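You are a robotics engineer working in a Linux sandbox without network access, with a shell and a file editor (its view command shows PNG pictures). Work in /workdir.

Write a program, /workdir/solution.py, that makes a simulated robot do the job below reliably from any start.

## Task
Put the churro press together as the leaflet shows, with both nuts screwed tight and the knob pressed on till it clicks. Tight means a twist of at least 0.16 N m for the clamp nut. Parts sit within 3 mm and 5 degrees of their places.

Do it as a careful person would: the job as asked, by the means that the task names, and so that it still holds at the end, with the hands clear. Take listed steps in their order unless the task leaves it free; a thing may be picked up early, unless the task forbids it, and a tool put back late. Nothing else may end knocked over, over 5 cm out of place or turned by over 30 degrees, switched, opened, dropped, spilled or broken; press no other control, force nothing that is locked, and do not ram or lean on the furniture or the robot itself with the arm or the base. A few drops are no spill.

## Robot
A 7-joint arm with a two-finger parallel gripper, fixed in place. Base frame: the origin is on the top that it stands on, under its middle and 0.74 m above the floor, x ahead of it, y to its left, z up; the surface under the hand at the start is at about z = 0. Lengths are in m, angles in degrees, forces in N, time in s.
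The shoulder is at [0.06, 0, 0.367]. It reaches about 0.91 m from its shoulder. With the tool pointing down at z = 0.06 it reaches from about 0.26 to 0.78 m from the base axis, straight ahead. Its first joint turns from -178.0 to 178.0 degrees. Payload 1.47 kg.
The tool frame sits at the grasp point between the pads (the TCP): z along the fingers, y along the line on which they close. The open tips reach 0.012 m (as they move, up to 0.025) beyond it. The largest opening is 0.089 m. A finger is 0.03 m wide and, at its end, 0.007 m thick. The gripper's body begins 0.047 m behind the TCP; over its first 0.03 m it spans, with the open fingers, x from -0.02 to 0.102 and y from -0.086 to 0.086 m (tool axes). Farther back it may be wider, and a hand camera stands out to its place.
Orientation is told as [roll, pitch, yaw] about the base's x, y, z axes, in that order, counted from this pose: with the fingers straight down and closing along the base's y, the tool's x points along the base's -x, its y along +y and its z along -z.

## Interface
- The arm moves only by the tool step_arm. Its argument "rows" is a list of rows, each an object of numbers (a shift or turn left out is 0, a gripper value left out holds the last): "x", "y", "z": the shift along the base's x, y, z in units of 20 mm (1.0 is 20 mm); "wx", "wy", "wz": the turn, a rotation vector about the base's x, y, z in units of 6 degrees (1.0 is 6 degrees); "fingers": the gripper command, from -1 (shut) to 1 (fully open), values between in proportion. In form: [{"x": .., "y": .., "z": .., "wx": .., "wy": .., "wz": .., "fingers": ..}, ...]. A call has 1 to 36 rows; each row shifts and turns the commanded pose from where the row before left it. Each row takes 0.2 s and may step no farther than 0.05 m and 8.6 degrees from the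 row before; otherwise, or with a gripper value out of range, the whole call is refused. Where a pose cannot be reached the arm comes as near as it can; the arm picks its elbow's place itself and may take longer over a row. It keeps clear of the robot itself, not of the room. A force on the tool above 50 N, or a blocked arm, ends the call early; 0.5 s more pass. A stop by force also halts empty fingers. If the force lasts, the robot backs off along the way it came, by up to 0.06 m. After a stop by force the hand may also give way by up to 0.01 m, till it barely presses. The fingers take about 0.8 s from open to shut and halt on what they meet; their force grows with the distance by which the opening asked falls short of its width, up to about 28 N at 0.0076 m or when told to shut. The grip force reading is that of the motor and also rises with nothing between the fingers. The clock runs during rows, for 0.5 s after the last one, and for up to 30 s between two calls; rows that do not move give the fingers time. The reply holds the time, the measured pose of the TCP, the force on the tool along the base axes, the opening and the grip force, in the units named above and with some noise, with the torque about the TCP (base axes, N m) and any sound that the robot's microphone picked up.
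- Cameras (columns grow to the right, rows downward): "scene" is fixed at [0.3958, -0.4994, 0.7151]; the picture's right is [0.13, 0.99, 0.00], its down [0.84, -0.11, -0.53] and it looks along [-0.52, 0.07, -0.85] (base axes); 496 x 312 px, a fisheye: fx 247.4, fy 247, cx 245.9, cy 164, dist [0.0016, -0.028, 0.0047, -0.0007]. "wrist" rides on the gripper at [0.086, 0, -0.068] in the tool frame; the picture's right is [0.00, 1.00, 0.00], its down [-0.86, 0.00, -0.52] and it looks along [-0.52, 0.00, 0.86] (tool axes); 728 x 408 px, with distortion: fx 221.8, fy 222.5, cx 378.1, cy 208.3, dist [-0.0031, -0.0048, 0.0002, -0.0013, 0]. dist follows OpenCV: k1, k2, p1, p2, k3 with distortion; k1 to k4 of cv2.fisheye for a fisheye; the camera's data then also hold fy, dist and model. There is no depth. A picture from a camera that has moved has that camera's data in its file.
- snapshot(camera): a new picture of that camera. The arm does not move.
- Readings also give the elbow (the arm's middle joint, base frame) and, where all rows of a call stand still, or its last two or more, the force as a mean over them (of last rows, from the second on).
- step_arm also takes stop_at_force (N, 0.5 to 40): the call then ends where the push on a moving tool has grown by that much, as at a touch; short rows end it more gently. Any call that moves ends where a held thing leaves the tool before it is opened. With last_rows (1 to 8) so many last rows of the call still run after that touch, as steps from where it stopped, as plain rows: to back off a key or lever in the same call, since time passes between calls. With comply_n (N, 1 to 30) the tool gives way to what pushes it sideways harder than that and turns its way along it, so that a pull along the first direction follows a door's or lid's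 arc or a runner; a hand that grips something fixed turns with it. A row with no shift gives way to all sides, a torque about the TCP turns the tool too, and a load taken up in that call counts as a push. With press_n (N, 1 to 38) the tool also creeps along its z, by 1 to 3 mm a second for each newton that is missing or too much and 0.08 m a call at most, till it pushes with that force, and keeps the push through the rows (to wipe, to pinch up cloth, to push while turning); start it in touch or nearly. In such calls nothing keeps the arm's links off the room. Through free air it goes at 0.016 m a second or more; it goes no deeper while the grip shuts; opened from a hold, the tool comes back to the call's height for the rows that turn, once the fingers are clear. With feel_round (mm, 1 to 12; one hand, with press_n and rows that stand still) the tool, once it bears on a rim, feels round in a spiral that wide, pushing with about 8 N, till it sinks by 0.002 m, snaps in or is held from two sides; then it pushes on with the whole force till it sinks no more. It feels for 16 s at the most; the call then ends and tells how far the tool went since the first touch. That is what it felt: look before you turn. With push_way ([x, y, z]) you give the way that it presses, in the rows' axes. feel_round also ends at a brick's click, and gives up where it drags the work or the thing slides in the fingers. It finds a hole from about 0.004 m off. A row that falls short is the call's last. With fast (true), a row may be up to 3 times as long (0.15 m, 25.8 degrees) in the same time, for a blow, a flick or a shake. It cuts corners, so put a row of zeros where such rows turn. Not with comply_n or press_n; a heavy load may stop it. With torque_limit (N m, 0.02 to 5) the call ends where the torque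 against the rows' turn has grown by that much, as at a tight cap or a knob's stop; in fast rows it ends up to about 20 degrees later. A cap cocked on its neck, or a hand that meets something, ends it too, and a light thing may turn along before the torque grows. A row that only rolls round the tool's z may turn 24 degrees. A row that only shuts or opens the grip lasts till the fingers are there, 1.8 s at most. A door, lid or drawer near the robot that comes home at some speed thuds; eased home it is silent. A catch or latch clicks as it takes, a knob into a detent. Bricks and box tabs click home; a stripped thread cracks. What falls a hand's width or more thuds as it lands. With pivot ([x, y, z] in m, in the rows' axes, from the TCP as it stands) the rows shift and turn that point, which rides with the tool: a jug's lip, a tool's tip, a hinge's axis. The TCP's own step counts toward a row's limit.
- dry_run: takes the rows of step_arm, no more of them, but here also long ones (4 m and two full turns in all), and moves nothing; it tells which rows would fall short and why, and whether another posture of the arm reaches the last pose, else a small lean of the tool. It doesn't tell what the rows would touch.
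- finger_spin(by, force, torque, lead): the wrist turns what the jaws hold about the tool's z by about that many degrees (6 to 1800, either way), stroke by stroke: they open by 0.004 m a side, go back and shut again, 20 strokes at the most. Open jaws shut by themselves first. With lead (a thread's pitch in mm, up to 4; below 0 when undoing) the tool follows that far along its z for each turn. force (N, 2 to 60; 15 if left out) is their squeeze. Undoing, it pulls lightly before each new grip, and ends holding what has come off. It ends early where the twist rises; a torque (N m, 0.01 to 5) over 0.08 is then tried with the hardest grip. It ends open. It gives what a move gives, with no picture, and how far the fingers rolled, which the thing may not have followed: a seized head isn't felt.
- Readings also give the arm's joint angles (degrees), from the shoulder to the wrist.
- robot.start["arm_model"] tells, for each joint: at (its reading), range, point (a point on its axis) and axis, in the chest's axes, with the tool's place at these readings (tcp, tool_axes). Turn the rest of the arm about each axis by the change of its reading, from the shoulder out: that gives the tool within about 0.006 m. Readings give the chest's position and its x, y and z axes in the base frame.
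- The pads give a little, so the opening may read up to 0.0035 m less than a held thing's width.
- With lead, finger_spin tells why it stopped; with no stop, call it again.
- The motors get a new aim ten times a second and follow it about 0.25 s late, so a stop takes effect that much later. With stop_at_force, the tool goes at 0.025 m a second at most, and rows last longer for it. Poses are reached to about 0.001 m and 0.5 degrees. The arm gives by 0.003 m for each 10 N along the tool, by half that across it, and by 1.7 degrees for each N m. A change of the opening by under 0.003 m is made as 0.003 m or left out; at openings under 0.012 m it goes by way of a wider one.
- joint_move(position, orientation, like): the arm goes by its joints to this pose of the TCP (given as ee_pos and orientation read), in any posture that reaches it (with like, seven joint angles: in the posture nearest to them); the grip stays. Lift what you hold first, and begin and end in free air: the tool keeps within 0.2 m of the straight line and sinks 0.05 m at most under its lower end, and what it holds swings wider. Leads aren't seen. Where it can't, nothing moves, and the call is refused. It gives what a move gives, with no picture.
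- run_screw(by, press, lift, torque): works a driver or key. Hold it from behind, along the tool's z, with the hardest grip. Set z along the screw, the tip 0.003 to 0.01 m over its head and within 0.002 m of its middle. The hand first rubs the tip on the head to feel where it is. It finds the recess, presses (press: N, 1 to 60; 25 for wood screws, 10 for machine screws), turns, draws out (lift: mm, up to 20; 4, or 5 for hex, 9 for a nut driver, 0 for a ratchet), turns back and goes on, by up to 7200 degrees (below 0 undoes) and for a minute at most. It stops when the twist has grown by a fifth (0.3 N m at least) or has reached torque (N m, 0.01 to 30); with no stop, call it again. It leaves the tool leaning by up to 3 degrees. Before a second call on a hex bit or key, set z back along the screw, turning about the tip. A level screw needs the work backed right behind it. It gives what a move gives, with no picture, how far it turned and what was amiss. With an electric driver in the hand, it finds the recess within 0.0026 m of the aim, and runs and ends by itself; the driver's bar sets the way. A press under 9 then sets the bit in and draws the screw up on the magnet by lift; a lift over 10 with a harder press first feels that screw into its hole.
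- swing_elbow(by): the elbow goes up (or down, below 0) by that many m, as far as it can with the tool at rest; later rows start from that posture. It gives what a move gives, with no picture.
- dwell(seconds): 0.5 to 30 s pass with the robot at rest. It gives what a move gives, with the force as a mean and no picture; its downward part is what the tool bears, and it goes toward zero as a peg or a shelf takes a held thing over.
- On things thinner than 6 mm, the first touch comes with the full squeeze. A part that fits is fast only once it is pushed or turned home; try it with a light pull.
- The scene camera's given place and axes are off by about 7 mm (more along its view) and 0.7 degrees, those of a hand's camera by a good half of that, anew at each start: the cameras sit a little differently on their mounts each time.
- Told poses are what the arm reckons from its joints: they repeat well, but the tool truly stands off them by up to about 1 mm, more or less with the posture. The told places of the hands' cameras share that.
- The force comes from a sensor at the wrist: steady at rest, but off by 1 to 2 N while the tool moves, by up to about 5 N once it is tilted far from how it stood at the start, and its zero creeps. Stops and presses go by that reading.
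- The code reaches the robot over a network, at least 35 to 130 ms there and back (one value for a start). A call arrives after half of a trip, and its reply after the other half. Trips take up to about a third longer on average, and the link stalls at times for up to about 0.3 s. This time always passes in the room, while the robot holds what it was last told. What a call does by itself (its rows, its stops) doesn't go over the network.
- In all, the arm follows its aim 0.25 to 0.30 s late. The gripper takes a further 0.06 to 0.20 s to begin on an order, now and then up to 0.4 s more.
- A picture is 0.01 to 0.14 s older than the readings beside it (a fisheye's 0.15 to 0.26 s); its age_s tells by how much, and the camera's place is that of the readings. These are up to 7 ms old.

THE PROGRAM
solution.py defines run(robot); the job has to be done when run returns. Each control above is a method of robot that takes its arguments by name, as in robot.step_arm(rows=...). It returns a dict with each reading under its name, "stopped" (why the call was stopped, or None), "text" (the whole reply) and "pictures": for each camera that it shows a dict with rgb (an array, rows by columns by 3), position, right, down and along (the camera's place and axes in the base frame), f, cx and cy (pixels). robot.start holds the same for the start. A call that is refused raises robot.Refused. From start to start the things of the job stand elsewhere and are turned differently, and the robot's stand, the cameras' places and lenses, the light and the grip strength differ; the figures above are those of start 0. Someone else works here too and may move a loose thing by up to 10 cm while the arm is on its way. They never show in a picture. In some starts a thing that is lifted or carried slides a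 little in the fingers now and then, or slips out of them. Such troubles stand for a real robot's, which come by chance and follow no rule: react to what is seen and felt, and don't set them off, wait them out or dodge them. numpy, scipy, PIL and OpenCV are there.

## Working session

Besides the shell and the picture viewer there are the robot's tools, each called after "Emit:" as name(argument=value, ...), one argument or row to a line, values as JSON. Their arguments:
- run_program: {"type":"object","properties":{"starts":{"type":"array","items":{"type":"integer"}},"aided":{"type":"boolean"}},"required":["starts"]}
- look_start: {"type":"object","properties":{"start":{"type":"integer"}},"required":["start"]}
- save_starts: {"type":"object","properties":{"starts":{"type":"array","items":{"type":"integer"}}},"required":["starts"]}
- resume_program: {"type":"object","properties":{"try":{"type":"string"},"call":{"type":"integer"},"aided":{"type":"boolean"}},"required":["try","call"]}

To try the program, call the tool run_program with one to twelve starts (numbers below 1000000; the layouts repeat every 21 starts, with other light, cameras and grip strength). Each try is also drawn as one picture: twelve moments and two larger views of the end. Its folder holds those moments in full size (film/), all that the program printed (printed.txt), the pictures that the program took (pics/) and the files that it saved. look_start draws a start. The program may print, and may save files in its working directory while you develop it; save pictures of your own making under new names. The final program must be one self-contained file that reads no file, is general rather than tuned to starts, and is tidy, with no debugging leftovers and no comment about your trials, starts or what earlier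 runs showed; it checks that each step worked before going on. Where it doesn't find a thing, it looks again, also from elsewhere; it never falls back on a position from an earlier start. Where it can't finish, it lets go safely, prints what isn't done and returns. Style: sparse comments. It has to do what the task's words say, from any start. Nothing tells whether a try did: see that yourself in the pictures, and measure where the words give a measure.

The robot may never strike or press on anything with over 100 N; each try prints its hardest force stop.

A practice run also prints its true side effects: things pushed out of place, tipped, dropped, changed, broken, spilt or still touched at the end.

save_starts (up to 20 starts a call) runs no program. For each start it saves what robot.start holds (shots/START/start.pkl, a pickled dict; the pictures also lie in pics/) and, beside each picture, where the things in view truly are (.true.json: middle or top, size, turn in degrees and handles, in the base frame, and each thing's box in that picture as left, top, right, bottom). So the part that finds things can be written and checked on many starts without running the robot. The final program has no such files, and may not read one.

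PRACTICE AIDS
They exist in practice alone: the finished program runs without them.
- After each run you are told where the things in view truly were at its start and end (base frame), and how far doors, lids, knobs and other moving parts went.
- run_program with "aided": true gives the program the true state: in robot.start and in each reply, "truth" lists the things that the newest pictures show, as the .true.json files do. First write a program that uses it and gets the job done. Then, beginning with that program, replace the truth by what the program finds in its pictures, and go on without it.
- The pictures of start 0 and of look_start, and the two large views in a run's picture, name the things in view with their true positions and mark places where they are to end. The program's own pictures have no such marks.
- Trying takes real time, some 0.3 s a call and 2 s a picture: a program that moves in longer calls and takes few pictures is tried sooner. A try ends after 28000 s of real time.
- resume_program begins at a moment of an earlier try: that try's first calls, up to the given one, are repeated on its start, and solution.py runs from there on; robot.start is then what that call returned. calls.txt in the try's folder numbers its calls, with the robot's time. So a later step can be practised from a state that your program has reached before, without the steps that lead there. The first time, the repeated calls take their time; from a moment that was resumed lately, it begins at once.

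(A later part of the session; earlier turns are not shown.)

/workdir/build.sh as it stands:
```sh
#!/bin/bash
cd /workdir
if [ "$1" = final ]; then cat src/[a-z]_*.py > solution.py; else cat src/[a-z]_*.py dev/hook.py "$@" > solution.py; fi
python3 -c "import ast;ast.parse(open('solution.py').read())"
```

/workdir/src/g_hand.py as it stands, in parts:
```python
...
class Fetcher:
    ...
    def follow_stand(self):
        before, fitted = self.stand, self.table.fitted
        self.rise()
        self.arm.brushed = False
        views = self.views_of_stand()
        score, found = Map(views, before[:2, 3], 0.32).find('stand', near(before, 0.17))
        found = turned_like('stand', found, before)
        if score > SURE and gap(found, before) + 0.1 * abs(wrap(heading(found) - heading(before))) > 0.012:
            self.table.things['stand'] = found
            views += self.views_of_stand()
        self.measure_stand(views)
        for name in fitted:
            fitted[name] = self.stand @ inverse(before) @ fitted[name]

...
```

```bash
cd /workdir && cat src/h_job.py
```

```text
# ---------------------------------------------------------------- putting the press together

Step = namedtuple('Step', 'name entry seat into')  # heights of the part's foot, and what it goes into or onto
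STEPS = [Step('pan', 0.02, 0.0155, 'stand'), Step('plate', 0.245, 0.0755, 'stand'),
         Step('holder', 0.0875, 0.073, 'plate'), Step('nozzle', 0.089, 0.063, 'holder'),
         Step('ring', 0.117, 0.1, 'holder'), Step('barrel', 0.117, 0.108, 'holder'),
         Step('plunger', 0.218, 0.108, 'barrel'), Step('bar', 0.26, 0.218, 'plunger'),
         Step('first nut', 0.245, 0.232, 'stand'), Step('second nut', 0.245, 0.232, 'stand'),
         Step('collar', 0.26, 0.232, 'plunger'), Step('knob', 0.26, 0.248, 'plunger')]
NUT_POSTS = {'first nut': -POST, 'second nut': POST}
DROPPED_IN = ('nozzle', 'ring')  # the fingers have no room in the holder
HOLDER_RIM, THREAD_START, KNOB_CATCH = 0.117, 0.2405, 0.25
ON_PIN = {'first nut': THREAD_START, 'second nut': THREAD_START, 'knob': KNOB_CATCH}
SLACK = {'plunger': 0.02, 'knob': 0.005}  # how far short of its goal a part counts as in
LEAST_CONTRAST = {'plunger': 5.5, 'nut': 2.5}
NUT_TORQUE, THREAD_PITCH, THREAD_TURN, SPIN = 0.25, 1.5, 1950, 600
TAPS = [np.zeros(2)] + [reach * np.array([np.cos(angle), np.sin(angle)]) for reach, angles in
                        ((0.0016, (0, 180, 60, 240, 120, 300)), (0.003, (0, 180, 45, 225, 135, 315, 90, 270)))
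                        for angle in np.radians(angles)]


class Job(Fetcher):
    def place_of(self, step):
        """Where the part belongs, by the stand."""
        return self.stand @ frame([NUT_POSTS.get(step.name, 0), 0, step.seat])

    def aim_of(self, step):
        """Where the part has to enter: by what it goes into, a little towards its place."""
        place = self.place_of(step)
        if step.into != 'stand':
            into = self.table.fitted[step.into][:2, 3]
            place[:2, 3] = into + capped((place[:2, 3] - into) / 2, 0.0006)
        return place

    def turn_for(self, step):
        """How to turn the held part at its place so that the hand has the most room."""
        place, choices = self.place_of(step), []
        obstacles = self.table.wall + all_columns(self.table.things)
        for turn in np.radians(np.arange(0, 360, 180 if shape(step.name).long else 5)):
            hand = place @ flat(0, 0, turn) @ inverse(self.held)
            margin = min(room(raised(hand, up), self.grip.width + self.grip.spare, obstacles)
                         for up in np.arange(0, 0.28 - step.seat, 0.02))
            if margin > -0.01:
                cramp = max(0, 0.225 - gap(hand, frame(SHOULDER))) / 0.003  # the elbow is at its stop there
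                choices.append((discomfort(hand, margin, roll=-75 * (step.name in NUT_POSTS)) + cramp, turn))
        if not choices:
            raise Failed(f'there is no room to put the {step.name} in')
        return min(choices)[1]

    def foot(self):
        return (self.arm.pose @ self.held)[2, 3]

    def hand_at(self, place, foot):
        return frame([*place[:2, 3], foot], place[:3, :3]) @ inverse(self.held)

    def lower(self, place, entry, goal):
        """Lowers the held part at the place, slowly at the entry and the goal, till it meets something."""
        heights = [self.foot()]
        while heights[-1] > goal - 0.003:
            ahead = min(h for h in heights[-1] - np.array([entry, goal]) if h > -0.004)
            heights.append(heights[-1] - np.clip(ahead - 0.002, 0.0008, 0.004))
        self.arm.follow([self.hand_at(place, z) for z in heights[1:]], stop_at_force=2.5)

    def has_slid(self):
        hidden = self.name == 'plunger' and self.foot() < 0.215
        return not hidden and self.check_held()

    def feel_round(self):
        self.arm.call('step_arm', rows=[{}] * 2, press_n=3, feel_round=3)
        self.arm.aim = self.arm.pose

    def insert(self, place, entry, goal):
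        """Brings the part down to the goal height; where it stands on a rim, tries round about."""
        deep_enough = goal + SLACK.get(self.name, min(0.0025, (entry - goal) / 2))
        aim, taps = place, iter(TAPS[1:])
        for attempt in range(len(TAPS) - 1):
            self.lower(aim, entry, goal)
            slid = self.has_slid()
            if self.foot() < deep_enough:
                return
            if not slid and (self.foot() < entry - 0.0025 or attempt % 6 == 4):
                self.feel_round()
                self.has_slid()
            if self.foot() < entry - 0.0025:
                aim = frame((self.arm.pose @ self.held)[:2, 3], place[:3, :3])
            elif not slid:
                aim = shifted(place, self.arm.aim[:3, :2] @ next(taps))
            self.arm.move(raised(self.arm.aim, 0.003), still=1)
            if self.name in NUT_POSTS and self.arm.reading['ft_force'][2] < -4:  # the thread holds it
                return
            self.arm.move(self.hand_at(aim, self.foot()))
        raise Failed(f'the {self.name} does not go in')

    def put_in(self, step):
        arm, name, turn = self.arm, step.name, flat(0, 0, self.turn_for(step))
        place = self.aim_of(step) @ turn
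        self.go(self.hand_at(place, step.entry + 0.025))
        self.check_held()
        arm.move(self.hand_at(place, step.entry + 0.012), 0.004)
        arm.aim = arm.pose
        if name in DROPPED_IN:
            self.lower(place, 1, HOLDER_RIM - apply(inverse(self.held), UP * tip_reach(arm.opening))[2])
        elif name == 'bar':
            self.insert(place, step.entry, POST_TOP + 0.008)
            self.insert(self.place_of(step) @ turn, POST_TOP, step.seat)
        else:
            self.insert(place, step.entry, ON_PIN.get(name, step.seat))
        self.finish(step)

    def finish(self, step):
        if step.name in NUT_POSTS:
            return self.screw_down(step)
        if step.name == 'knob':
            self.press_on()
        self.arm.lift(0.0005)
        if step.name != 'knob':
            off = (self.place_of(step) - self.arm.pose @ self.held)[:2, 3]
            self.ease(capped(off, 0.0005 if step.name in DROPPED_IN else 0.002))
        if step.name == 'barrel':
            self.centre_holder()
        self.let_go()

    def ease(self, shift):
        return self.arm.move(shifted(self.arm.aim, shift), 0.0006, stop_at_force=2.5)

    def follow_holder(self, view):
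        """Notes where the holder has been pushed, with what lies in it."""
        fitted = self.table.fitted
        pose, share = fit([view], HOLDER_LIP, fitted['holder'], [0.0015, 0.0015, 0, 0, 0, 0])
        push = (pose - fitted['holder'])[:2, 3] * (share > 0.3)
        for name in fitted.keys() & {'holder', *DROPPED_IN}:
            fitted[name] = shifted(fitted[name], push)

    def centre_holder(self):
        """Pushes the holder with the barrel towards the stand's middle, so that the plays of the parts do not add up."""
        for _ in range(4):
            self.follow_holder(self.look())
            offs = np.array([(self.stand - self.table.fitted[name])[:2, 3] for name in ('holder', *DROPPED_IN)])
            if np.linalg.norm(offs, axis=1).max() < 0.0017 or not self.ease(capped(offs.mean(axis=0), 0.0009)):
                break

    def is_down(self, step):
        """Whether the nut is seen nearer its seat than the start of the thread."""
        heights = [raised(self.aim_of(step), up) for up in np.arange(-0.002, 0.014, 0.0005)]
        return best_placed(self.look(), shape(step.name).edges, heights)[2, 3] < (step.seat + THREAD_START) / 2

    def spin(self, by, **options):
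        """Turns the nut by strokes; gives how far the fingers rolled."""
        arm = self.arm
        arm.call('finger_spin', by=by, lead=THREAD_PITCH * np.sign(by), **options)
        arm.aim = arm.pose
        if arm.opening < self.grip.width - 0.004:
            arm.brushed, arm.holding = True, arm.grips(shape(self.name).height)  # it may have tipped over in the fingers
            if not arm.holding:
                self.let_go()
            raise Failed(f'the {self.name} came off its post')
        return abs(arm.reading['fingers rolled']) * np.sign(by)

    def screw_down(self, step):
        """Turns the nut till the twist has risen twice running, with the hand set straight in between."""
        arm, turned, stalls = self.arm, 0, 0
        arm.holding = False
        top, travel = arm.pose[:3, 3], max(self.foot() - step.seat, 0.0)
        for _ in range(12):
            rolled = self.spin(SPIN, force=15, torque=NUT_TORQUE)
            turned += rolled
            stalls = stalls + 1 if 'rose to the torque' in arm.reading['text'] else 0
            cramped = not stalls and rolled < 0.9 * SPIN
            if stalls == 2:
                if turned > THREAD_TURN or self.is_down(step):
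                    return
                turned, stalls = max(turned + self.spin(-SPIN, force=25), 0), 0
            self.let_go()
            hand = frame(top - UP * min(turned / 360 * THREAD_PITCH / 1000, travel), about_z(heading(arm.aim)) @ DOWN)
            if cramped:
                self.rise()
                hand = frame(hand[:3, 3], from_polar(*to_polar(hand)[:3])[:3, :3])
                self.go(raised(hand, 0.03))
                self.let_go()
            arm.move(hand, 0.004, stop_at_force=6)
        raise Failed(f'the {step.name} does not screw down')

    def press_on(self):
        touching = self.arm.pose
        for force in (16, 24, 34):
            self.arm.call('step_arm', rows=[{}] * 10, press_n=force)
            self.arm.aim = self.arm.pose
            if self.arm.clicked:
                return
        self.arm.move(touching, 0.002)
        raise Failed('the knob does not click')

    def verify(self, step, view):
        """Whether the part sits at its place; notes exactly where."""
        if step.into == 'holder':
            self.follow_holder(view)
        part, place, fitted = shape(step.name), self.aim_of(step), self.table.fitted
        edges = ROD_END if step.name == 'plunger' else part.edges
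        pose, share = fit([view], edges, best_placed(view, edges, around(place, 0.003)),
                          [0.0015, 0.0015, 0.0005, 0, 0, 0.03 * part.long])
        off = min(gap(pose, place), gap(pose, self.place_of(step)))
        if step.name in DROPPED_IN:  # their edges are hard to tell from the holder's
            there = colour_share(view, part.colour, apply(pose, circle(0.0215, part.height)[:, :3])) > 0.4
        else:
            there = contrast(view, edges, pose) > LEAST_CONTRAST.get(kind(step.name), 3.8)
        if share < 0.3 or off > 0.004 or not there:
            return False
        fitted[step.name] = pose
        if step.name in ('bar', 'collar'):
            guess = best_placed(view, ROD_END, around(frame([*pose[:2, 3], fitted['plunger'][2, 3]]), 0.0016))
            rod, share = fit([view], ROD_END, guess, [0.001, 0.001, 0, 0, 0, 0])
            fitted['plunger'][:2, 3] = (rod if share > 0.5 else pose)[:2, 3]
        return True

    def sits(self, step):
        """Draws back and looks whether the part sits at its place, if need be from a second side."""
        arm = self.arm
        arm.lift(0.02, 0.007)
        arm.grip(max(arm.opening, 0.06))
        rise = step.seat + 0.06 - self.foot()
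        arm.move(raised(arm.aim, rise), 0.02, **({} if rise > 0 else {'stop_at_force': 3}))
        if self.verify(step, self.look()):
            return True
        arm.lift(max(0.0, 0.275 - arm.aim[2, 3]))
        arm.move(arm.aim @ flat(0, 0, -np.sign(arm.reading['joint angles'][6]) * 0.8), still=1)
        return self.verify(step, self.look())

    def regrip(self, step):
        """Closes the fingers anew where a nut or the knob sits on its pin; True if it is there."""
        arm = self.arm
        place = flat(*self.aim_of(step)[:2, 3], heading(arm.aim), (ON_PIN[step.name] + step.seat) / 2)
        hand = place @ hand_for(self.grip._replace(facing=0))
        self.let_go()
        arm.move(raised(hand, max(arm.aim[2, 3] - hand[2, 3], 0.003)), 0.004)
        if arm.move(hand, 0.004, still=1, stop_at_force=4):
            arm.grip(self.grip.width - 0.012)
            if arm.grips(self.grip.width):
                self.held, arm.holding = inverse(hand) @ place, True
                return True
            self.let_go()
        return False

    def put_away(self):
        """Puts the held part on the table: at a free spot, else straight down; one that sticks in the press stays."""
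        arm = self.arm
        arm.aim = arm.pose
        clear = raised(arm.aim, max(0.0, 0.272 - self.foot()))
        if gap(arm.aim, self.stand) > 0.1 or arm.move(clear, 0.005, stop_at_force=6):
            with suppress(Failed):
                self.set_down(lowest=0.3)
            if arm.holding:
                arm.move(raised(arm.aim, -arm.aim[2, 3]), 0.004, stop_at_force=2.5)
        if arm.holding:
            self.let_go()

    def mend(self, step):
        """Gets over a slip or a setback; True if the part then sits at its place."""
        arm = self.arm
        arm.rest(1)
        if arm.holding:
            self.put_away()
        if step.name in self.table.things:
            self.follow_stand()
            return False
        if self.name != step.name or gap(arm.pose @ self.held, self.place_of(step)) > 0.01:
            return False
        if step.name in ON_PIN:
            if not self.regrip(step):
                return False
            self.finish(step)
        return self.sits(step)

    def fit_part(self, step):
        trouble = None
        for _ in range(7):
            try:
                if trouble and self.mend(step):
                    return
                self.take(step.name)
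                self.put_in(step)
                if self.sits(step):
                    return
                self.follow_stand()
                if not self.search(step.name):
                    print(f'The {step.name} was felt to go in and lies nowhere else, but is not seen at its place.')
                    self.table.fitted[step.name] = self.aim_of(step)
                    return
                trouble = Failed(f'the {step.name} does not stay at its place')
            except Lost:
                raise
            except Failed as failure:
                trouble = failure
            print(f'Setback with the {step.name}: {trouble}.')
        raise trouble

    def leave(self):
        """Ends with the hand empty and clear of the work."""
        with suppress(Exception):
            if self.arm.holding:
                self.put_away()
        with suppress(Exception):
            self.rise()


def run(robot):
    job, steps = Job(robot), list(STEPS)
    try:
        job.get_bearings()
        while steps:
            job.fit_part(steps[0])
            del steps[0]
        print('The churro press is put together.')
    except Exception as failure:
        print(f'Stopped: {failure}. Not fitted: {", ".join(step.name for step in steps)}.')
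    job.leave()
```

```bash
cd /workdir && grep -n "SURE" src/*.py && sed -i 's/if score > SURE and gap(found, before)/if score > 0.6 * SURE and gap(found, before)/' src/g_hand.py && ./build.sh final && awk 'length > 124 {print FILENAME": "FNR": "length}' src/*.py; python3 -m pyflakes solution.py 2>&1 | head; cat src/e_table.py
```

```text
src/e_table.py:8:SURE, THIN_RIMS = 0.42, {'barrel': 0.2, 'rest': 0.12}  # the least scores of a match
src/e_table.py:13:    return THIN_RIMS.get(name, SURE)
src/e_table.py:160:        if len(shape(name).tilts) > 1 and (score < SURE or name == 'plunger'):  # its disc shows however it lies
src/g_hand.py:129:        if score > SURE and gap(found, before) + 0.1 * abs(wrap(heading(found) - heading(before))) > 0.012:
python3.13: No module named pyflakes

# ---------------------------------------------------------------- what lies where

LOOSE = ['pan', 'bar', 'plate', 'holder', 'nozzle', 'knob', 'ring', 'collar', 'barrel', 'plunger',
         'first nut', 'second nut']
LEAFLET_DEPTH, LEAFLET_TOP, LEAFLET_LEAN = 0.193, 0.265, 0.15
IN_REST, ON_STAND = 0.004, 0.011  # how high the nozzle hangs in its rest, and a part lies on or against the stand
SURE, THIN_RIMS = 0.42, {'barrel': 0.2, 'rest': 0.12}  # the least scores of a match
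MOUNT_CORNERS = np.array([[x, y, z] for x in (-0.14, 0.14) for y in (-0.13, 0.21) for z in (0.07, 0.1)])


def sure(name):
    return THIN_RIMS.get(name, SURE)


def columns_of(name, pose):
    if name == 'leaflet':
        return [column(pose, (0.217, (LEAFLET_DEPTH - back) / 2), LEAFLET_TOP * min(1, (back + 0.02) / LEAFLET_LEAN),
                       at=(0, (LEAFLET_DEPTH + back) / 2)) for back in np.arange(0, LEAFLET_LEAN, 0.02)]
    if upright(pose):
        return [column(pose, solid.half, pose[2, 3] + solid.top, solid.corner, (solid.at, 0))
                for solid in sorted(shape(name).solids, reverse=True)]
    level = flat(0, 0, yaw_of(pose))
    hulls = [apply(inverse(level) @ pose, hull) for hull in shape(name).hulls]
    return [column(level, np.ptp(hull[:, :2], axis=0) / 2, hull[:, 2].max(), at=hull[:, :2].mean(axis=0))
            for hull in hulls]


def all_columns(things, but=None):
    return [one for name, pose in things.items() if name != but for one in columns_of(name, pose)]


def near(pose, reach):
    return lambda points: np.linalg.norm(points - pose[:2, 3], axis=-1) < reach


def turned_like(name, pose, other):
    """The same place of an upright part, turned as nearly like the other pose as its shape allows."""
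    turn = wrap(2 * (yaw_of(pose) - yaw_of(other))) / 2 * shape(name).long
    return flat(*pose[:2, 3], yaw_of(other) + turn, other[2, 3] * upright(other))


def overturned(view, name, pose, before):
    """Whether the pan or a nut shows its underside; where a slanted view cannot tell, the earlier finding stands."""
    if name == 'pan' and contrast(view, PAN_MOUTH, pose) < 3.5:
        return True
    if view.hand[2, 2] > -0.99:
        return kind(name) in ('pan', 'nut') and tilt_of(before) > 3
    return kind(name) == 'nut' and contrast(view, NUT_BOSS, pose) > 2.8


class Table:
    """The table top, the wall behind it and the things that stand on it."""

    def __init__(self):
        self.top = None
        self.wall = []
        self.things = {}
        self.fitted = {}
        self.false_leads = []

    def obstacles(self, but=None, wall_back=0.0):
        walls = [[*wall[:4], wall[4] - wall_back, *wall[5:]] for wall in self.wall]
        return walls + all_columns({**self.things, **self.fitted}, but)

    def on_stand(self, name, pose):
        base = columns_of('stand', self.things['stand'])[0]
        return outside(apply(pose, shape(name).points)[:, :2], base).min() < -0.004

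    def map(self, views, middle, reach):
        blind = [MOUNT_CORNERS]
        if 'leaflet' in self.things:
            corners = [[x, y, z] for x in (-0.215, 0.215)
                       for y, z in ((-0.004, 0), (LEAFLET_DEPTH, 0), (LEAFLET_LEAN, LEAFLET_TOP + 0.008))]
            blind.append(apply(self.things['leaflet'], corners))
        if 'stand' in self.things:
            blind += [apply(self.things['stand'], post) for post in shape('stand').hulls[1:]]
        blind += [apply(pose, hull) for name, pose in self.fitted.items() for hull in shape(name).hulls]
        return Map(views, middle, reach, blind)

    def doubt(self, name):
        """Counts a vain try at the part's spot; after three the spot is ruled out."""
        self.false_leads.append((name, frame(shape(name).middle(self.things[name]))))

    def doubts(self, name, points):
        return sum(near(spot, 0.03)(points) for other, spot in self.false_leads if other == name)

    def room_for(self, name, also_on=None):
        """Tells for points whether the part's middle could be there."""
        def allowed(points):
            free = (outside(points, self.top) < -0.01) & near(frame(SHOULDER), 0.92)(points)
            for other, pose in self.things.items():
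                if other not in (name, also_on) and {name, other} != {'rest', 'nozzle'}:
                    free &= outside(points, columns_of(other, pose)[0]) > 0.6 * shape(name).half[1]
            for foot in (pillar(flat(0, 0), 0.125, 0), column(flat(-0.2, 0.04), (0.32, 0.15), 0)):
                free &= outside(points, foot) > 0.01
            return free & (self.doubts(name, points) < 3)
        return allowed

    def find_room(self, views):
        whole = Map(views, (0.45, 0), 0.95)
        share, seen = whole.layer('wood', 0)
        wood = cv2.morphologyEx(np.uint8(share > 0.55), cv2.MORPH_OPEN, np.ones((11, 11)))
        _, labels, stats, _ = cv2.connectedComponentsWithStats(wood)
        if len(stats) < 2:
            raise Failed('the table is not in view')
        points = whole.grid[labels == 1 + stats[1:, cv2.CC_STAT_AREA].argmax()]
        middle, size, degrees = cv2.minAreaRect(np.float32(points))
        top = flat(*middle, np.radians(degrees))
        self.top = column(top, np.array(size) / 2, 0)

        # The leaflet leans at one side of the table, with the wall behind it.
        pale = whole.layer('pale', 0)[0] * (outside(whole.grid, self.top) < -0.02)
        patch = cv2.blur(np.float32(pale), (61, 61))
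        spot = apply(inverse(top), [*whole.grid[np.unravel_index(patch.argmax(), patch.shape)], 0])
        across = int(size[1] < size[0])
        back = top @ flat(0, 0, across * np.pi / 2 + (spot[across] < 0) * np.pi) @ flat(size[across] / 2, 0, -np.pi / 2)
        self.wall = [column(back, (2, 0.5), 2, at=(0, 0.495))]
        along = np.linspace(-0.206, 0.206, 41)
        probes = np.array([[x, y, 0] for y in (0.008, -0.008) for x in along]
                          + [[x, 0.006, 0] for x in np.r_[0.215:0.28:0.01, -0.215:-0.28:-0.01]])
        signs = np.r_[np.ones(41), -np.ones(len(probes) - 41)]
        covered = (0.5 - share) * seen.clip(0, 1)
        spot_x = apply(inverse(back) @ top, spot)[0]
        choices = [back @ flat(spot_x + x, y - LEAFLET_DEPTH, turn) for x in np.arange(-0.26, 0.26, 0.005)
                   for y in np.arange(-0.06, 0.03, 0.005) for turn in np.radians(np.arange(-4, 4.1, 2))]
        cells = (np.array([apply(pose, probes)[:, :2] for pose in choices]) - whole.corner) / CELL
        self.things['leaflet'] = choices[(sample(covered, cells) @ signs).argmax()]

    def find(self, views, names):
        """Looks for these things afresh; gives the names of those that it did not find."""
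        area, missing = self.map(views, (0.42, 0), 0.85), []
        for name in names:
            self.things.pop(name, None)
        for name in names:
            score, pose = area.find(name, self.room_for(name))
            if score > sure(name):
                self.things[name] = pose
            else:
                missing.append(name)
        return missing

    def toppled(self, views, name, spot):
        """How well the part matches at the spot, and its pose if it lies toppled there."""
        part, allowed = shape(name), self.room_for(name, 'stand')
        area, close = self.map(views, spot, 0.045 + part.height), near(frame(spot), 0.03 + part.height / 2)
        for lift in (0.0, ON_STAND):
            score, pose = area.study(name, lambda at: close(at) & allowed(at), lift)
            if not self.on_stand(name, pose):
                break
        return score, None if upright(pose) or score < 0.52 else pose

    def find_again(self, views, name, middle=(0.42, 0), reach=0.85):
        """Looks for a part that has moved and may have toppled; True if it is found."""
        self.things.pop(name, None)
        area, results = self.map(views, middle, reach), []
        score, pose = area.find(name, self.room_for(name))
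        if score > sure(name):
            self.things[name] = pose
        if len(shape(name).tilts) > 1 and (score < SURE or name == 'plunger'):  # its disc shows however it lies
            patches = area.layer(shape(name).flank, 0.015)[0] * self.room_for(name, 'stand')(area.grid)
            patches = cv2.GaussianBlur(patches, (0, 0), 0.6 * shape(name).half[0] / CELL)
            while len(results) < 5 and patches.max() > 0.3:
                spot = area.grid[np.unravel_index(patches.argmax(), patches.shape)]
                patches[near(frame(spot), 0.06)(area.grid)] = 0
                results.append(self.toppled(views, name, spot))
            pose = max(results, key=lambda result: result[0], default=(0, None))[1]
            if pose is not None:
                self.things[name] = pose
        if name not in self.things:
            area = self.map(views, self.things['stand'][:2, 3], 0.3)
            score, pose = area.find(name, self.room_for(name, 'stand'), ON_STAND)
            if score > 0.8 * sure(name) and self.on_stand(name, pose):
                self.things[name] = pose
        return name in self.things

    def refresh(self, views):
        """Follows the upright loose things that these views show."""
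        for name in LOOSE:
            pose = self.things.get(name)
            if pose is None or not upright(pose) or self.on_stand(name, pose):
                continue
            if min(gap(view.hand, pose) for view in views) > 0.3:
                continue
            area = self.map(views, pose[:2, 3], 0.14 + shape(name).half[0])
            if area.covers(name, pose) > 0.85:
                here, there = area.find(name, near(pose, 0.012)), area.find(name, self.room_for(name))
                score, found = there if there[0] > here[0] + 0.2 else here
                if score > 1.2 * sure(name):
                    self.things[name] = turned_like(name, found, pose)

    def locate_upright(self, view, name):
        part, pose = shape(name), self.things[name]
        pose = pose if upright(pose) else flat(*part.middle(pose)[:2], yaw_of(pose))
        score, found = self.map([view], pose[:2, 3], 0.04 + part.half[0]).find(name, near(pose, 0.02))
        if score < sure(name):
            return None, 0.0
        fits = []
        for guess in (pose, turned_like(name, found, pose)):
            guess = best_placed(view, part.edges, around(guess, 0.008))
            if name == 'nozzle':
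                lifted = fit([view], part.edges, guess, [0.005, 0.005, 0.005, 0, 0, 0], reaches=(4, 3, 2))[0]
                guess = flat(*lifted[:2, 3], heading(pose), IN_REST * (lifted[2, 3] > IN_REST / 2))
            fits.append(fit([view], part.edges, guess, [0.005, 0.005, 0, 0, 0, 0.06 * part.long], reaches=(4, 3, 2, 1.5)))
        return max(fits, key=lambda result: result[1])

    def locate(self, views, name):
        """The exact pose of a thing from close by, or None if it is not about where it was."""
        part, before = shape(name), self.things[name]
        pose, share = self.locate_upright(views[-1], name)
        if share < 0.88 and len(part.tilts) > 1:
            lying = self.toppled(views, name, part.middle(before)[:2])[1]
            if lying is not None:
                return lying @ flat(0, 0, yaw_of(lying) - yaw_of(before)) if tilt_of(lying) > 3 else lying
        if share < 0.35:
            return None
        if overturned(views[-1], name, pose, before):
            return part.resting(pose[:2, 3], yaw_of(pose), np.pi)
        return pose

    def gripped(self, view, name, grasp):
        """The pose of a part that the fingers have closed on and centred; None for a long one not seen there."""
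        closing = grasp.hand[:3, 1]
        pose = shifted(self.things[name], closing * (closing @ (view.hand[:3, 3] - grasp.hand[:3, 3])))
        if not upright(pose):
            return pose
        found, share = fit([view], shape(name).edges, pose, [0.0004, 0.002, 0.0015, 0, 0, 0.03 * shape(name).long],
                           flat(*pose[:2, 3], yaw_of(grasp.hand)), reaches=(4, 3, 2, 1.5))
        return found if share > 0.3 else None if shape(name).long else pose
```

```bash
cd /workdir && cat src/a_geom.py src/b_arm.py src/c_parts.py
```

```text
"""Puts the churro press together, guided by the wrist camera and the force sensor."""
from collections import namedtuple
from contextlib import suppress
from functools import cached_property, lru_cache
from itertools import islice, product

import cv2
import numpy as np
from scipy.ndimage import gaussian_filter1d
from scipy.spatial.transform import Rotation

UP = np.array([0.0, 0.0, 1.0])
DOWN = np.diag([1.0, -1.0, -1.0])  # fingers down, camera towards +x
SHOULDER = np.array([0.06, 0.0, 0.367])
FULL_OPEN = 0.089


class Failed(Exception):
    """A step did not work."""


# ---------------------------------------------------------------- geometry

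def rotation(vector):
    return cv2.Rodrigues(np.asarray(vector, float))[0]


def rotvec(matrix):
    return Rotation.from_matrix(matrix).as_rotvec()


def about_z(angle):
    return rotation(UP * angle)


def wrap(angle):
    return (angle + np.pi) % (2 * np.pi) - np.pi


def unit(vector):
    return vector / max(np.linalg.norm(vector), 1e-9)


def capped(vector, length):
    return unit(vector) * min(np.linalg.norm(vector), length)


def frame(position, axes=None):
    pose = np.eye(4)
    pose[:len(position), 3] = position
    if axes is not None:
        pose[:3, :3] = axes
    return pose


def flat(x, y, yaw=0.0, z=0.0):
    return frame([x, y, z], about_z(yaw))


def shifted(pose, by):
    return frame(by) @ pose


def raised(pose, by):
    return shifted(pose, UP * by)


def inverse(pose):
    return np.linalg.inv(pose)


def apply(pose, points):
    return np.asarray(points) @ pose[:3, :3].T + pose[:3, 3]


def heading(pose):
    return np.arctan2(pose[1, 0], pose[0, 0])


def gap(a, b):
    return np.linalg.norm(a[:2, 3] - b[:2, 3])


def swing(start, end):
    """The shortest rotation vector from one direction to another."""
    axis = np.cross(start, end)
    return unit(axis) * np.arctan2(np.linalg.norm(axis), start @ end)


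def to_polar(pose):
    """Azimuth, radius, height, radial and sideways lean, and wrist roll of a tool pose."""
    x, y = pose[:2, 3] - SHOULDER[:2]
    azimuth = np.arctan2(y, x)
    local = about_z(-azimuth) @ pose[:3, :3]
    lean = swing(-UP, local[:, 2])
    roll = heading(rotation(-lean) @ local)
    return np.array([azimuth, np.hypot(x, y), pose[2, 3], -lean[1], lean[0], roll])


def from_polar(azimuth, radius, height, outward=0.0, sideways=0.0, roll=0.0):
    turn = about_z(azimuth)
    axes = turn @ rotation([sideways, -outward, 0]) @ about_z(roll) @ DOWN
    return frame(turn @ [radius, 0, height] + [*SHOULDER[:2], 0], axes)


# ---------------------------------------------------------------- the robot's body

UPPER_ARM, FOREARM, FOREARM_BEND = 0.2977, 0.3512, np.radians(12.75)
WRIST_BACK, WRIST_ASIDE, STRETCH = 0.2467, 0.076, 0.644
Posture = namedtuple('Posture', 'joints spheres')


def posture(pose):
    """Joint angles and link spheres for a tool pose with the elbow up; None out of reach."""
    along = pose[:3, 2]
    bend = pose[:3, 3] - WRIST_BACK * along
    outward = unit((bend - SHOULDER) * [1, 1, 0])
    aside = unit(outward - outward @ along * along)
    for _ in range(6):
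        wrist = bend - WRIST_ASIDE * aside
        span = wrist - SHOULDER
        outward = unit(span * [1, 1, 0])
        length = np.clip(np.linalg.norm(span), 0.14, STRETCH)
        pitch = np.arctan2(span @ outward, span[2])
        upper = pitch - np.arccos((UPPER_ARM ** 2 + length ** 2 - FOREARM ** 2) / (2 * UPPER_ARM * length))
        lower = pitch + np.arccos((FOREARM ** 2 + length ** 2 - UPPER_ARM ** 2) / (2 * FOREARM * length))
        lower += FOREARM_BEND
        forearm = np.sin(lower) * outward + np.cos(lower) * UP
        aside = unit(0.1 * aside + np.sign(forearm @ aside) * (forearm - forearm @ along * along))
    hinge, level = np.cross(aside, along), np.cross(UP, outward)
    if not 0.09 < np.linalg.norm(span) < STRETCH or hinge @ level < 0.3:
        return None
    joints = np.degrees([np.arctan2(outward[1], outward[0]), upper - 0.177, 0, lower - upper + 0.177,
                         np.arctan2(np.cross(level, hinge) @ forearm, level @ hinge),
                         np.arctan2(forearm @ aside, forearm @ along),
                         np.arctan2(-aside @ pose[:3, 1], aside @ pose[:3, 0])])
    elbow = SHOULDER + UPPER_ARM * (np.sin(upper) * outward + np.cos(upper) * UP)
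    spheres = [[*elbow, 0.065], [*bend, 0.042], [*(bend + wrist) / 2, 0.042]]
    spheres += [[*wrist + hinge * side, 0.04] for side in (-0.04, 0.04)]
    spheres += [[*wrist - forearm * back, min(0.04 + back / 4, 0.052)] for back in np.arange(0, 0.33, 0.025)]
    return Posture(joints, np.array(spheres))


def tip_reach(opening):
    """How far the fingertips stand beyond the TCP."""
    return np.interp(opening, [0, 0.018, 0.036, 0.053, 0.071, 0.089],
                     [0.0246, 0.0251, 0.0245, 0.0225, 0.0183, 0.0123])


@lru_cache(maxsize=None)
def finger_spheres(opening):
    tip = tip_reach(opening)
    profile = [(0.0035, 0.0035, 0.0035), (0.0035, 0.01, 0.0035), (0.006, 0.018, 0.006), (0.007, 0.028, 0.007),
               (0.011, 0.042, 0.011), (0.02, 0.058, 0.013), (0.029, 0.075, 0.014)]
    return np.array([[x * (0.016 - size), side * (opening / 2 + out), tip - back, size]
                     for out, back, size in profile for side in (-1, 1) for x in (-1, -0.33, 0.33, 1)])


HAND_SPHERES = np.array(
    [[0, y, -0.067, 0.021] for y in np.linspace(-0.04, 0.04, 5)]
    + [[0, y, z, 0.038] for y in (-0.018, 0, 0.018) for z in (-0.1, -0.125)]
    + [[0, 0, z, 0.05] for z in (-0.15, -0.175)] + [[0, 0, z, 0.042] for z in (-0.2, -0.225)]
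    + [[x, 0, z, 0.008] for x in np.arange(0.03, 0.09, 0.01) for z in (-0.062, -0.085)]
    + [[0.1, 0, -0.066, 0.02], [0.1, 0, -0.082, 0.018], [-0.04, 0, -0.098, 0.021], [-0.04, 0, -0.112, 0.021]])


def placed(pose, spheres):
    return np.c_[apply(pose, spheres[:, :3]), spheres[:, 3]]


def column(pose, half, top, corner=0.0, at=(0, 0), bottom=-1.0):
    """An obstacle: an upright box with rounded corners."""
    x, y, _ = apply(pose, [*at, 0])
    return [x, y, heading(pose), half[0] - corner, half[1] - corner, corner, top, bottom]


def pillar(pose, radius, top, at=(0, 0)):
    return column(pose, (radius, radius), top, radius, at)


def clearance(spheres, columns):
    if not len(columns):
        return 1.0
    x, y, yaw, half_x, half_y, corner, top, bottom = np.array(columns).T
    dx, dy = spheres[:, :1] - x, spheres[:, 1:2] - y
    u = abs(dx * np.cos(yaw) + dy * np.sin(yaw)) - half_x
    v = abs(dy * np.cos(yaw) - dx * np.sin(yaw)) - half_y
    side = np.hypot(u.clip(0), v.clip(0)) + np.maximum(u, v).clip(None, 0) - corner
    over = np.maximum(spheres[:, 2:3] - top, bottom - spheres[:, 2:3])
    distance = np.hypot(side.clip(0), over.clip(0)) + np.maximum(side, over).clip(None, 0)
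    return (distance - spheres[:, 3:]).min()


MOUNT = [column(flat(0, 0.04), (0.138, 0.17), 0.1, bottom=0.055), pillar(flat(0, 0), 0.125, 0.1),
         pillar(flat(*SHOULDER[:2]), 0.066, 0.42), pillar(flat(-0.1, 0.19), 0.05, 1.0)]


# ---------------------------------------------------------------- moving

class Refusal(Failed):
    """The robot did not take a call."""


def rows_along(start, poses):
    rows = []
    for pose in poses:
        shift = (pose[:3, 3] - start[:3, 3]) / 0.02
        turn = np.degrees(rotvec(pose[:3, :3] @ start[:3, :3].T)) / 6
        rows.append(dict(zip(('x', 'y', 'z', 'wx', 'wy', 'wz'), map(float, [*shift, *turn]))))
        start = pose
    return rows


def between(start, end, step):
    shift, turn = end[:3, 3] - start[:3, 3], rotvec(end[:3, :3] @ start[:3, :3].T)
    count = int(max(np.linalg.norm(shift) / step, np.linalg.norm(turn) / 0.145) + 0.999) or 1
    return [frame(start[:3, 3] + shift * s, rotation(turn * s) @ start[:3, :3])
            for s in np.arange(1, count + 1) / count]


def within_reach(polar):
    """The pose, drawn in or pushed out as far as the arm needs it."""
    polar = np.array(polar)
    polar[1] = max(polar[1], np.interp(polar[2], [0.08, 0.28], [0.0, 0.22]))
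    pose = from_polar(*polar)
    while posture(pose) is None and np.linalg.norm(apply(pose, -WRIST_BACK * UP) - SHOULDER) > 0.6 and polar[1] > 0.4:
        polar[1] -= 0.004
        pose = from_polar(*polar)
    return pose


def leg(start, end):
    """Poses round the base from one polar pose to another, with the wrist inside its range."""
    change = end - start
    shift = np.linalg.norm(change[:3] * [max(start[1], end[1]), 1, 1])
    turn = abs(change[0] + change[5]) + np.hypot(*change[3:5])
    count = int(max(shift / 0.042, turn / 0.135, abs(change[5]) / 0.2) + 0.99)
    return [within_reach(start + change * step / count) for step in range(1, count + 1)]


def route(start, end, height, inside=1.0, erect=False):
    """The poses up to a height, across and down. It turns no farther out than inside, if erect with no lean."""
    a, b = to_polar(start), to_polar(end)
    turning = (0.32 if abs(a[0] - b[0]) > 0.3 else 0, inside)  # the elbow strays in tight turns
    corners = [np.r_[p[0], np.clip(p[1], *radii), max(p[2], height), p[3:5] * lean, p[5]] for p, radii, lean
               in ((a, (0, 1), 1), (a, turning, not erect), (b, turning, not erect), (b, (0, 1), 1))]
    across = [pose for p, q in zip(corners, corners[1:]) for pose in leg(p, q)]
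    return leg(a, corners[0]), across, leg(corners[-1], b)[:-1] + [end]


def stages(poses):
    """Cuts a route wherever it has turned so far round the base that the elbow may have strayed."""
    azimuths, first = [to_polar(pose)[0] for pose in poses], 0
    for last, azimuth in enumerate(azimuths):
        limit = 0.12 if abs(azimuths[-1] - azimuth) < 0.002 else 0.4
        if abs(azimuth - azimuths[first]) > limit or last in (first + 13, len(poses) - 1):
            yield poses[first:last + 1]
            first = last + 1


def euler(pose):
    return Rotation.from_matrix(pose[:3, :3] @ np.diag([-1, 1, -1])).as_euler('xyz', degrees=True).tolist()


class Arm:
    def __init__(self, robot):
        self.robot = robot
        self.reading = robot.start
        self.aim = self.pose
        self.holding = self.clicked = self.brushed = False

    @property
    def pose(self):
        axes = Rotation.from_euler('xyz', self.reading['orientation'], degrees=True).as_matrix()
        return frame(self.reading['ee_pos'], axes @ np.diag([-1, 1, -1]))

    @property
    def opening(self):
        return self.reading['opening']

    @property
    def bumped(self):
        return any(word in (self.reading['stopped'] or '') for word in ('force', 'blocked'))

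    def call(self, control, **arguments):
        try:
            self.reading = getattr(self.robot, control)(**arguments)
        except self.robot.Refused as refusal:
            raise Refusal(f'the robot refused a move ({refusal})')
        self.clicked |= any(f'heard: {sound}' in self.reading['text'] for sound in ('snap', 'click'))
        self.brushed |= 'leant on' in self.reading['text']
        if self.holding and 'left the tool' in self.reading['text']:
            self.aim, self.holding = self.pose, False
            raise Failed('the part slipped out of the fingers')

    def follow(self, poses, still=0, **options):
        """Runs through the poses; False if the arm was stopped or fell short."""
        poses = [step for a, b in zip([self.aim] + poses, poses) for step in between(a, b, 0.049)]
        poses += poses[-1:] * still
        for first in range(0, len(poses), 36):
            batch = poses[first:first + 36]
            self.call('step_arm', rows=rows_along(self.aim, batch), **options)
            self.aim = batch[-1]
            if self.reading['stopped'] or np.linalg.norm(self.pose[:3, 3] - self.aim[:3, 3]) > 0.004:
                self.aim = self.pose
                return False
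        return True

    def move(self, pose, step=0.04, **options):
        return self.follow(between(self.aim, pose, step), **options)

    def lift(self, by, step=0.02):
        return self.move(raised(self.aim, by), step)

    def can_follow(self, poses, opening):
        rows = rows_along(self.aim, poses[::-int(len(poses) / 30 + 1)][::-1])
        rows[0]['fingers'] = 2 * opening / FULL_OPEN - 1
        try:
            return 'fall short' not in self.robot.dry_run(rows=rows)['text']
        except self.robot.Refused:
            return False

    def repose(self, pose):
        """Goes by the joints to the pose, with the elbow up."""
        with suppress(Refusal):
            self.call('joint_move', position=pose[:3, 3].tolist(), orientation=euler(pose),
                      like=posture(pose).joints.tolist())
            self.aim = pose

    @property
    def drift(self):
        """How many degrees the joints are off the planned posture."""
        plan = posture(self.aim)
        return abs(plan.joints - self.reading['joint angles']).max() if plan else 0.0

    def straighten(self):
        """Brings the elbow back up; a large change of posture has to wait till the hand is empty and high."""
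        if 12 < self.drift < (35 if self.holding else 60 if self.aim[2, 3] < 0.4 else 360):
            self.repose(self.aim)

    def grip(self, opening):
        self.call('step_arm', rows=[{'fingers': float(np.clip(2 * opening / FULL_OPEN - 1, -1, 1))}])

    def grips(self, width):
        return abs(self.opening - width) < min(0.004, width / 2) and self.reading['finger_force'] > 5

    def rest(self, seconds=0.5):
        self.call('dwell', seconds=seconds)


# ---------------------------------------------------------------- the parts
# Each has its origin under its middle and x along its length.

ALL, NEAR, FAR = 0, 1, -1


def edge(half, corner, z, side=ALL, at=0.0):
    """Points, outward normals and visible side of a level outline."""
    rows = []
    inner = np.array(half) - corner
    for quarter, sign in enumerate(([1, 1], [-1, 1], [-1, -1], [1, -1])):
        start = quarter * np.pi / 2
        count = int(np.clip(corner / 0.0018, 4, 14))
        for angle in start + (np.arange(count) + 0.5) / count * np.pi / 2:
            normal = np.array([np.cos(angle), np.sin(angle)])
            rows.append([*inner * sign + corner * normal, z, *normal, 0, side])
        normal, length = np.array([np.cos(start), np.sin(start)]), inner[1 - quarter % 2]
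        for s in np.linspace(-length, length, int(length / 0.0016)):
            rows.append([*normal * half + s * normal[::-1], z, *normal, 0, side])
    return np.array(rows) + [at, 0, 0, 0, 0, 0, 0]


def circle(radius, z, side=ALL, at=0.0):
    return edge((radius, radius), radius, z, side, at)


Solid = namedtuple('Solid', 'half corner bottom top at', defaults=[0.0])


def drum(radius, bottom, top, at=0.0):
    return Solid((radius, radius), radius, bottom, top, at)


class Part:
    """A part's shape and looks; tilts are those in degrees at which it can come to rest."""

    def __init__(self, colour, level, solids, edges, hole=0.0, tilts=(0,)):
        self.colour, self.level, self.solids, self.hole, self.tilts = colour, level, solids, hole, np.radians(tilts)
        self.flank = {'bright line': 'grey', 'pale': 'grey', 'dark': 'dim'}.get(colour, colour)
        self.edges = np.vstack(edges)
        self.half, self.corner = max(solids)[:2]
        self.height = max(solid.top for solid in solids)
        self.long = self.half[0] > self.half[1]
        self.hulls = [np.vstack([edge(solid.half, solid.corner, z, at=solid.at)[::2, :3] for z in solid[2:4]])
                      for solid in solids]
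        self.points = np.vstack(self.hulls)
        self.spheres = np.unique([[x, 0, z, half[1]] for half, _, bottom, top, _ in solids
                                  for x in np.linspace(-1, 1, 7) * (half[0] - half[1])
                                  for z in np.arange(bottom + 0.6 * half[1], max(top, bottom + half[1]), 0.015)], axis=0)

    def middle(self, pose):
        return apply(pose, [0, 0, self.height / 2])

    def resting(self, middle, yaw=0.0, tilt=0.0):
        """Its pose on the table, with its top tilted towards the yaw; of two like ends the far one is the top."""
        if len(self.solids) == 1 and 0 < tilt < 3 and about_z(yaw)[:2, 0] @ (middle[:2] - SHOULDER[:2]) < 0:
            yaw += np.pi
        pose = frame(middle[:2], about_z(yaw) @ rotation([0, tilt, 0])) @ frame([0, 0, -self.height / 2])
        return raised(pose, -apply(pose, self.points)[:, 2].min())


def slab(colour, half, corner, height, holes, hole=0.0):
    outline = [edge(half, corner, height), edge(half, corner, 0, NEAR)]
    return Part(colour, height / 2, [Solid(half, corner, 0, height)],
                outline + [circle(radius, height, ALL, x) for x, radius in holes], hole)


POST, POST_TOP, POST_SHOULDER, BASE_TOP, ROD_RADIUS = 0.078, 0.245, 0.076, 0.016, 0.0045
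POSTS = (-POST, POST)
ROD_END, PAN_MOUTH = circle(0.0036, 0.152), edge((0.0422, 0.0252), 0.0052, 0.017)
HOLDER_LIP, NUT_BOSS = circle(0.0297, 0.044), circle(0.008, 0.015, NEAR)
PARTS = {
    'stand': Part('teal', 0.01, [Solid((0.11, 0.065), 0.0127, 0, BASE_TOP)]
                  + [drum(radius, 0, top, x) for x in POSTS for radius, top in ((0.01, POST_SHOULDER), (0.004, POST_TOP))],
                  [edge((0.11, 0.065), 0.0127, BASE_TOP, FAR)] + [circle(0.009, POST_SHOULDER, ALL, x) for x in POSTS]
                  + [circle(0.0031, POST_TOP, FAR, x) for x in POSTS]),
    'pan': Part('yellow', 0.009, [Solid((0.045, 0.028), 0.008, 0, 0.018)],
                [edge((0.045, 0.028), 0.008, 0.0173, FAR), edge((0.0422, 0.0252), 0.0052, 0.017, NEAR),
                 edge((0.045, 0.028), 0.008, 0.0022, NEAR)]),
    'plate': slab('grey', (0.094, 0.027), 0.009, 0.012, [(0, 0.0187), (-POST, 0.0049), (POST, 0.0049)], 0.0187),
    'bar': slab('dark', (0.094, 0.018), 0.008, 0.014, [(0, 0.0058), (-POST, 0.005), (POST, 0.005)]),
    'holder': Part('blue', 0.03, [drum(0.0175, 0, 0.014), drum(0.0295, 0.014, 0.044)],
                   [HOLDER_LIP, circle(0.0297, 0.0138, NEAR)], tilts=(0, 48, 90, 180)),
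    'nozzle': Part('yellow', 0.035, [drum(0.011, 0, 0.029), drum(0.025, 0.029, 0.037)],
                   [circle(0.025, 0.037), circle(0.0246, 0.0284, NEAR), circle(0.0107, 0.037)], tilts=(0, 64, 90, 180)),
    'knob': Part('red', 0.025, [drum(0.011, 0, 0.016), drum(0.024, 0.016, 0.028), drum(0.016, 0.028, 0.034)],
                 [circle(0.0235, 0.0283, FAR), circle(0.0236, 0.0162, NEAR)], tilts=(0, 58, 100, 180)),
    'ring': Part('red', 0.004, [drum(0.025, 0, 0.008)],
                 [circle(0.0248, 0.0076, FAR), circle(0.0246, 0.0004, NEAR), circle(0.0179, 0.0073, NEAR),
                  circle(0.0182, 0.0009, FAR)], 0.017),
    'collar': Part('green', 0.006, [drum(0.014, 0, 0.012)],
                   [circle(0.0139, 0.012), circle(0.0135, 0.0012, NEAR), circle(0.0054, 0.012)], tilts=(0, 90)),
    'barrel': Part('bright line', 0.11, [drum(0.0255, 0, 0.11)],
                   [circle(0.0255, 0.11), circle(0.0224, 0.11)], 0.0215, (0, 90)),
    'plunger': Part('pale', 0.01, [drum(0.0215, 0, 0.016), drum(ROD_RADIUS, 0.016, 0.152)],
                    [circle(0.0213, 0.016), circle(0.0213, 0.0004, NEAR)], tilts=(0, 97)),
    'nut': Part('dark', 0.008, [drum(0.008, 0, 0.004), drum(0.0155, 0.004, 0.015)],
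                [circle(0.0152, 0.015), circle(0.015, 0.0045, NEAR)] + 3 * [circle(0.0042, 0.015)], tilts=(0, 90)),
    'rest': Part('bright line', 0.032, [drum(0.019, 0, 0.032)], [circle(0.019, 0.032), circle(0.012, 0.032)], 0.012),
}


def kind(name):
    return name.split()[-1]


def shape(name):
    return PARTS[kind(name)]


def tilt_of(pose):
    return np.arccos(np.clip(pose[2, 2], -1, 1))


def yaw_of(pose):
    """Like heading, but also for a part that is tilted about its y."""
    return np.arctan2(-pose[0, 1], pose[1, 1])


def upright(pose):
    return tilt_of(pose) < 0.15
```

```bash
cd /workdir && cat dev/t_drop.py && cat dev/hook.py && ./build.sh dev/t_drop.py
```

```text
# ---- drop drill: lets a carried part go at a random row
import zlib
DRILL = dict(names=set(), rng=None, armed=False, rows=0)
_follow = Arm.follow
def follow(self, poses, still=0, **options):
    if DRILL['armed'] and self.holding and not options:
        full = [step for a, b in zip([self.aim] + poses, poses) for step in between(a, b, 0.049)]
        if DRILL['rows'] < len(full) and full[DRILL['rows']][2, 3] < 0.3:
            k = DRILL['rows']; DRILL['armed'] = False
            batch = full[max(0, k - 30):k + 3]
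            if k > 30: _follow(self, full[:k - 30])
            rows = rows_along(self.aim, batch)
            was = self.opening
            rows[min(k, 30)]['fingers'] = float(np.clip(2 * (was + 0.014) / FULL_OPEN - 1, -1, 1))
            self.holding = False
            self.call('step_arm', rows=rows); self.aim = self.pose
            self.rest(1)
            log('DRILL drop', JOB[0].name, short(full[k])); print('drill', JOB[0].name, np.round(full[k][:3, 3], 2))
            raise Failed('the part slipped out of the fingers')
        DRILL['rows'] = max(0, DRILL['rows'] - len(full))
    return _follow(self, poses, still, **options)
Arm.follow = follow
_put_in = Job.put_in
def put_in(self, step):
    if step.name in DRILL['names']:
        DRILL['names'].discard(step.name)
        place = self.aim_of(step) @ flat(0, 0, self.turn_for(step))
        legs = self.way_to(self.hand_at(place, step.entry + 0.025))
        poses = legs[0]
        full = [s for a, b in zip([self.arm.aim] + poses, poses) for s in between(a, b, 0.049)]
        ok = [i for i, p in enumerate(full) if p[2, 3] < 0.27]
        if ok:
            DRILL['armed'], DRILL['rows'] = True, int(DRILL['rng'].choice(ok))
    try: return _put_in(self, step)
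    finally: DRILL['armed'] = False
Job.put_in = put_in
_run2 = run
def run(robot):
    rng = DRILL['rng'] = np.random.default_rng(zlib.crc32(np.asarray(robot.start['pictures']['wrist']['rgb']).tobytes()))
    DRILL['names'] = set(rng.choice([s.name for s in STEPS], 4, replace=False))
    _run2(robot)

# ---- dev hooks
import pickle, time, traceback, functools
np.set_printoptions(precision=4, suppress=True, linewidth=200)
STD = ('clock','ee_pos','orientation','ft_force','moment','opening','finger_force','joint angles','elbow','chest position','chest axes',"joints allow a turn about the tool's z of",'mean force')
LOG = open('log.txt', 'w')
def log(*a):
    print(*a, file=LOG); LOG.flush()
def short(x):
    if isinstance(x, np.ndarray) and x.shape == (4, 4):
        return '<%.1f %.1f %.1f h%.1f t%.1f>' % (*(x[:3, 3] * 1e3), np.degrees(yaw_of(x)), np.degrees(tilt_of(x)))
    if isinstance(x, Step): return x.name
    if isinstance(x, (tuple, list)): return ('(' + ' '.join(short(y) for y in x[:8]) + ')')[:110]
    if isinstance(x, float): return '%.4g' % x
    if isinstance(x, View): return 'v%d' % x.n
    return str(x)[:60]
class Spy:
    n = 0
    def __init__(s, r):
        s.r = r; s.start = r.start; s.Refused = r.Refused; s.calls = 0; s.last = r.start
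    def __getattr__(s, name):
        def f(**k):
            try:
                out = getattr(s.r, name)(**k)
            except s.r.Refused as e:
                log('   REFUSED', name, str(e)[:300]); raise
            s.calls += 1
            if name == 'snapshot':
                d = dict(out['pictures'][k['camera']]); d['state'] = {a: b for a, b in s.last.items() if a not in ('pictures', 'arm_model')}; d['truth'] = out.get('truth')
                j = JOB[0]; d['job'] = dict(seat=j.camera.seat, grip=j.grip and tuple(j.grip), error=j.camera.error, cast=j.camera.cast, table=dict(j.table.__dict__), name=j.name, held=j.held, holding=j.arm.holding)
                pickle.dump(d, open(f'v{Spy.n:03d}.pkl', 'wb')); log(f'   #{s.calls} picture v{Spy.n:03d}'); Spy.n += 1
            elif name == 'dry_run':
                log(f'   #{s.calls} dry', out['text'][:160].replace('\n', ' '))
            else:
                s.last = l = out
                extra = [x.replace('the force on the tool changed by as much as was asked; the commanded pose now', 'FORCE').replace('stopped in row', 'stop')[:400] for x in l['text'].split('\n') if x.split(':')[0] not in STD]
                opts = {a: (len(b) if a == 'rows' else b) for a, b in k.items() if a not in ('position', 'orientation', 'like')}
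                log(f'   #{s.calls}', name[:5], *opts.values(), 't', l['clock'], l['ee_pos'], l['orientation'], 'F', l['ft_force'], 'M', l['moment'], 'op', l['opening'], l['finger_force'], 'J', [round(j) for j in l['joint angles']], extra or '')
            return out
        return f
JOB = []
def spy_on(cls, names, after=None):
    for n in names.split():
        if not hasattr(cls, n): continue
        def w(old, n):
            @functools.wraps(old)
            def f(self, *a, **k):
                log('>', n, *map(short, a))
                try: r = old(self, *a, **k)
                except Exception as e:
                    log('!', n, type(e).__name__, e)
                    if not isinstance(e, Failed): log('BUG', traceback.format_exc()); print('BUG', repr(e))
                    raise
                log('<', n, short(r), *([short(after(self))] if after else [])); return r
            return f
        setattr(cls, n, w(getattr(cls, n), n))
spy_on(Job, 'survey search hover_over set_down take turn_for put_in screw_down press_on verify fit_part mend regrip is_down drag follow_stand put_away leave feel_round spot_for_held centre_holder ease')
spy_on(Job, 'close_on check_held', lambda j: j.held)
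spy_on(Job, 'lower', lambda j: j.arm.pose @ j.held)
spy_on(Job, 'get_bearings', lambda j: (j.stand, j.camera.error))
spy_on(Table, 'locate')
_vi = View.__init__
def _v(self, *a): _vi(self, *a); self.n = Spy.n - 1
View.__init__ = _v
_fit = fit
def fit(views, edges, pose, *a, **k):
    r = _fit(views, edges, pose, *a, **k)
    if len(views) == 1: log('  fit', short(r[0]), 'inhand', short(inverse(views[0].hand) @ r[0]), '%.2f' % r[1])
    return r
_way = way
def way(start, end, opening, obstacles, load=None, lowest=0.0):
    r = _way(start, end, opening, obstacles, load, lowest)
    m = r and min([crossing_room(p, opening, obstacles, load) for p in r[1]] + [1])
    if r is None or m < 0.02: log('  WAY', m and round(m, 4), short(start), short(end))
    return r
_ji = Job.__init__
def _j(self, r): _ji(self, r); JOB.append(self)
Job.__init__ = _j
_run = run
def run(robot):
    try: _run(Spy(robot))
    except Exception:
        log(traceback.format_exc()); print(traceback.format_exc().split('\n')[-2])
```

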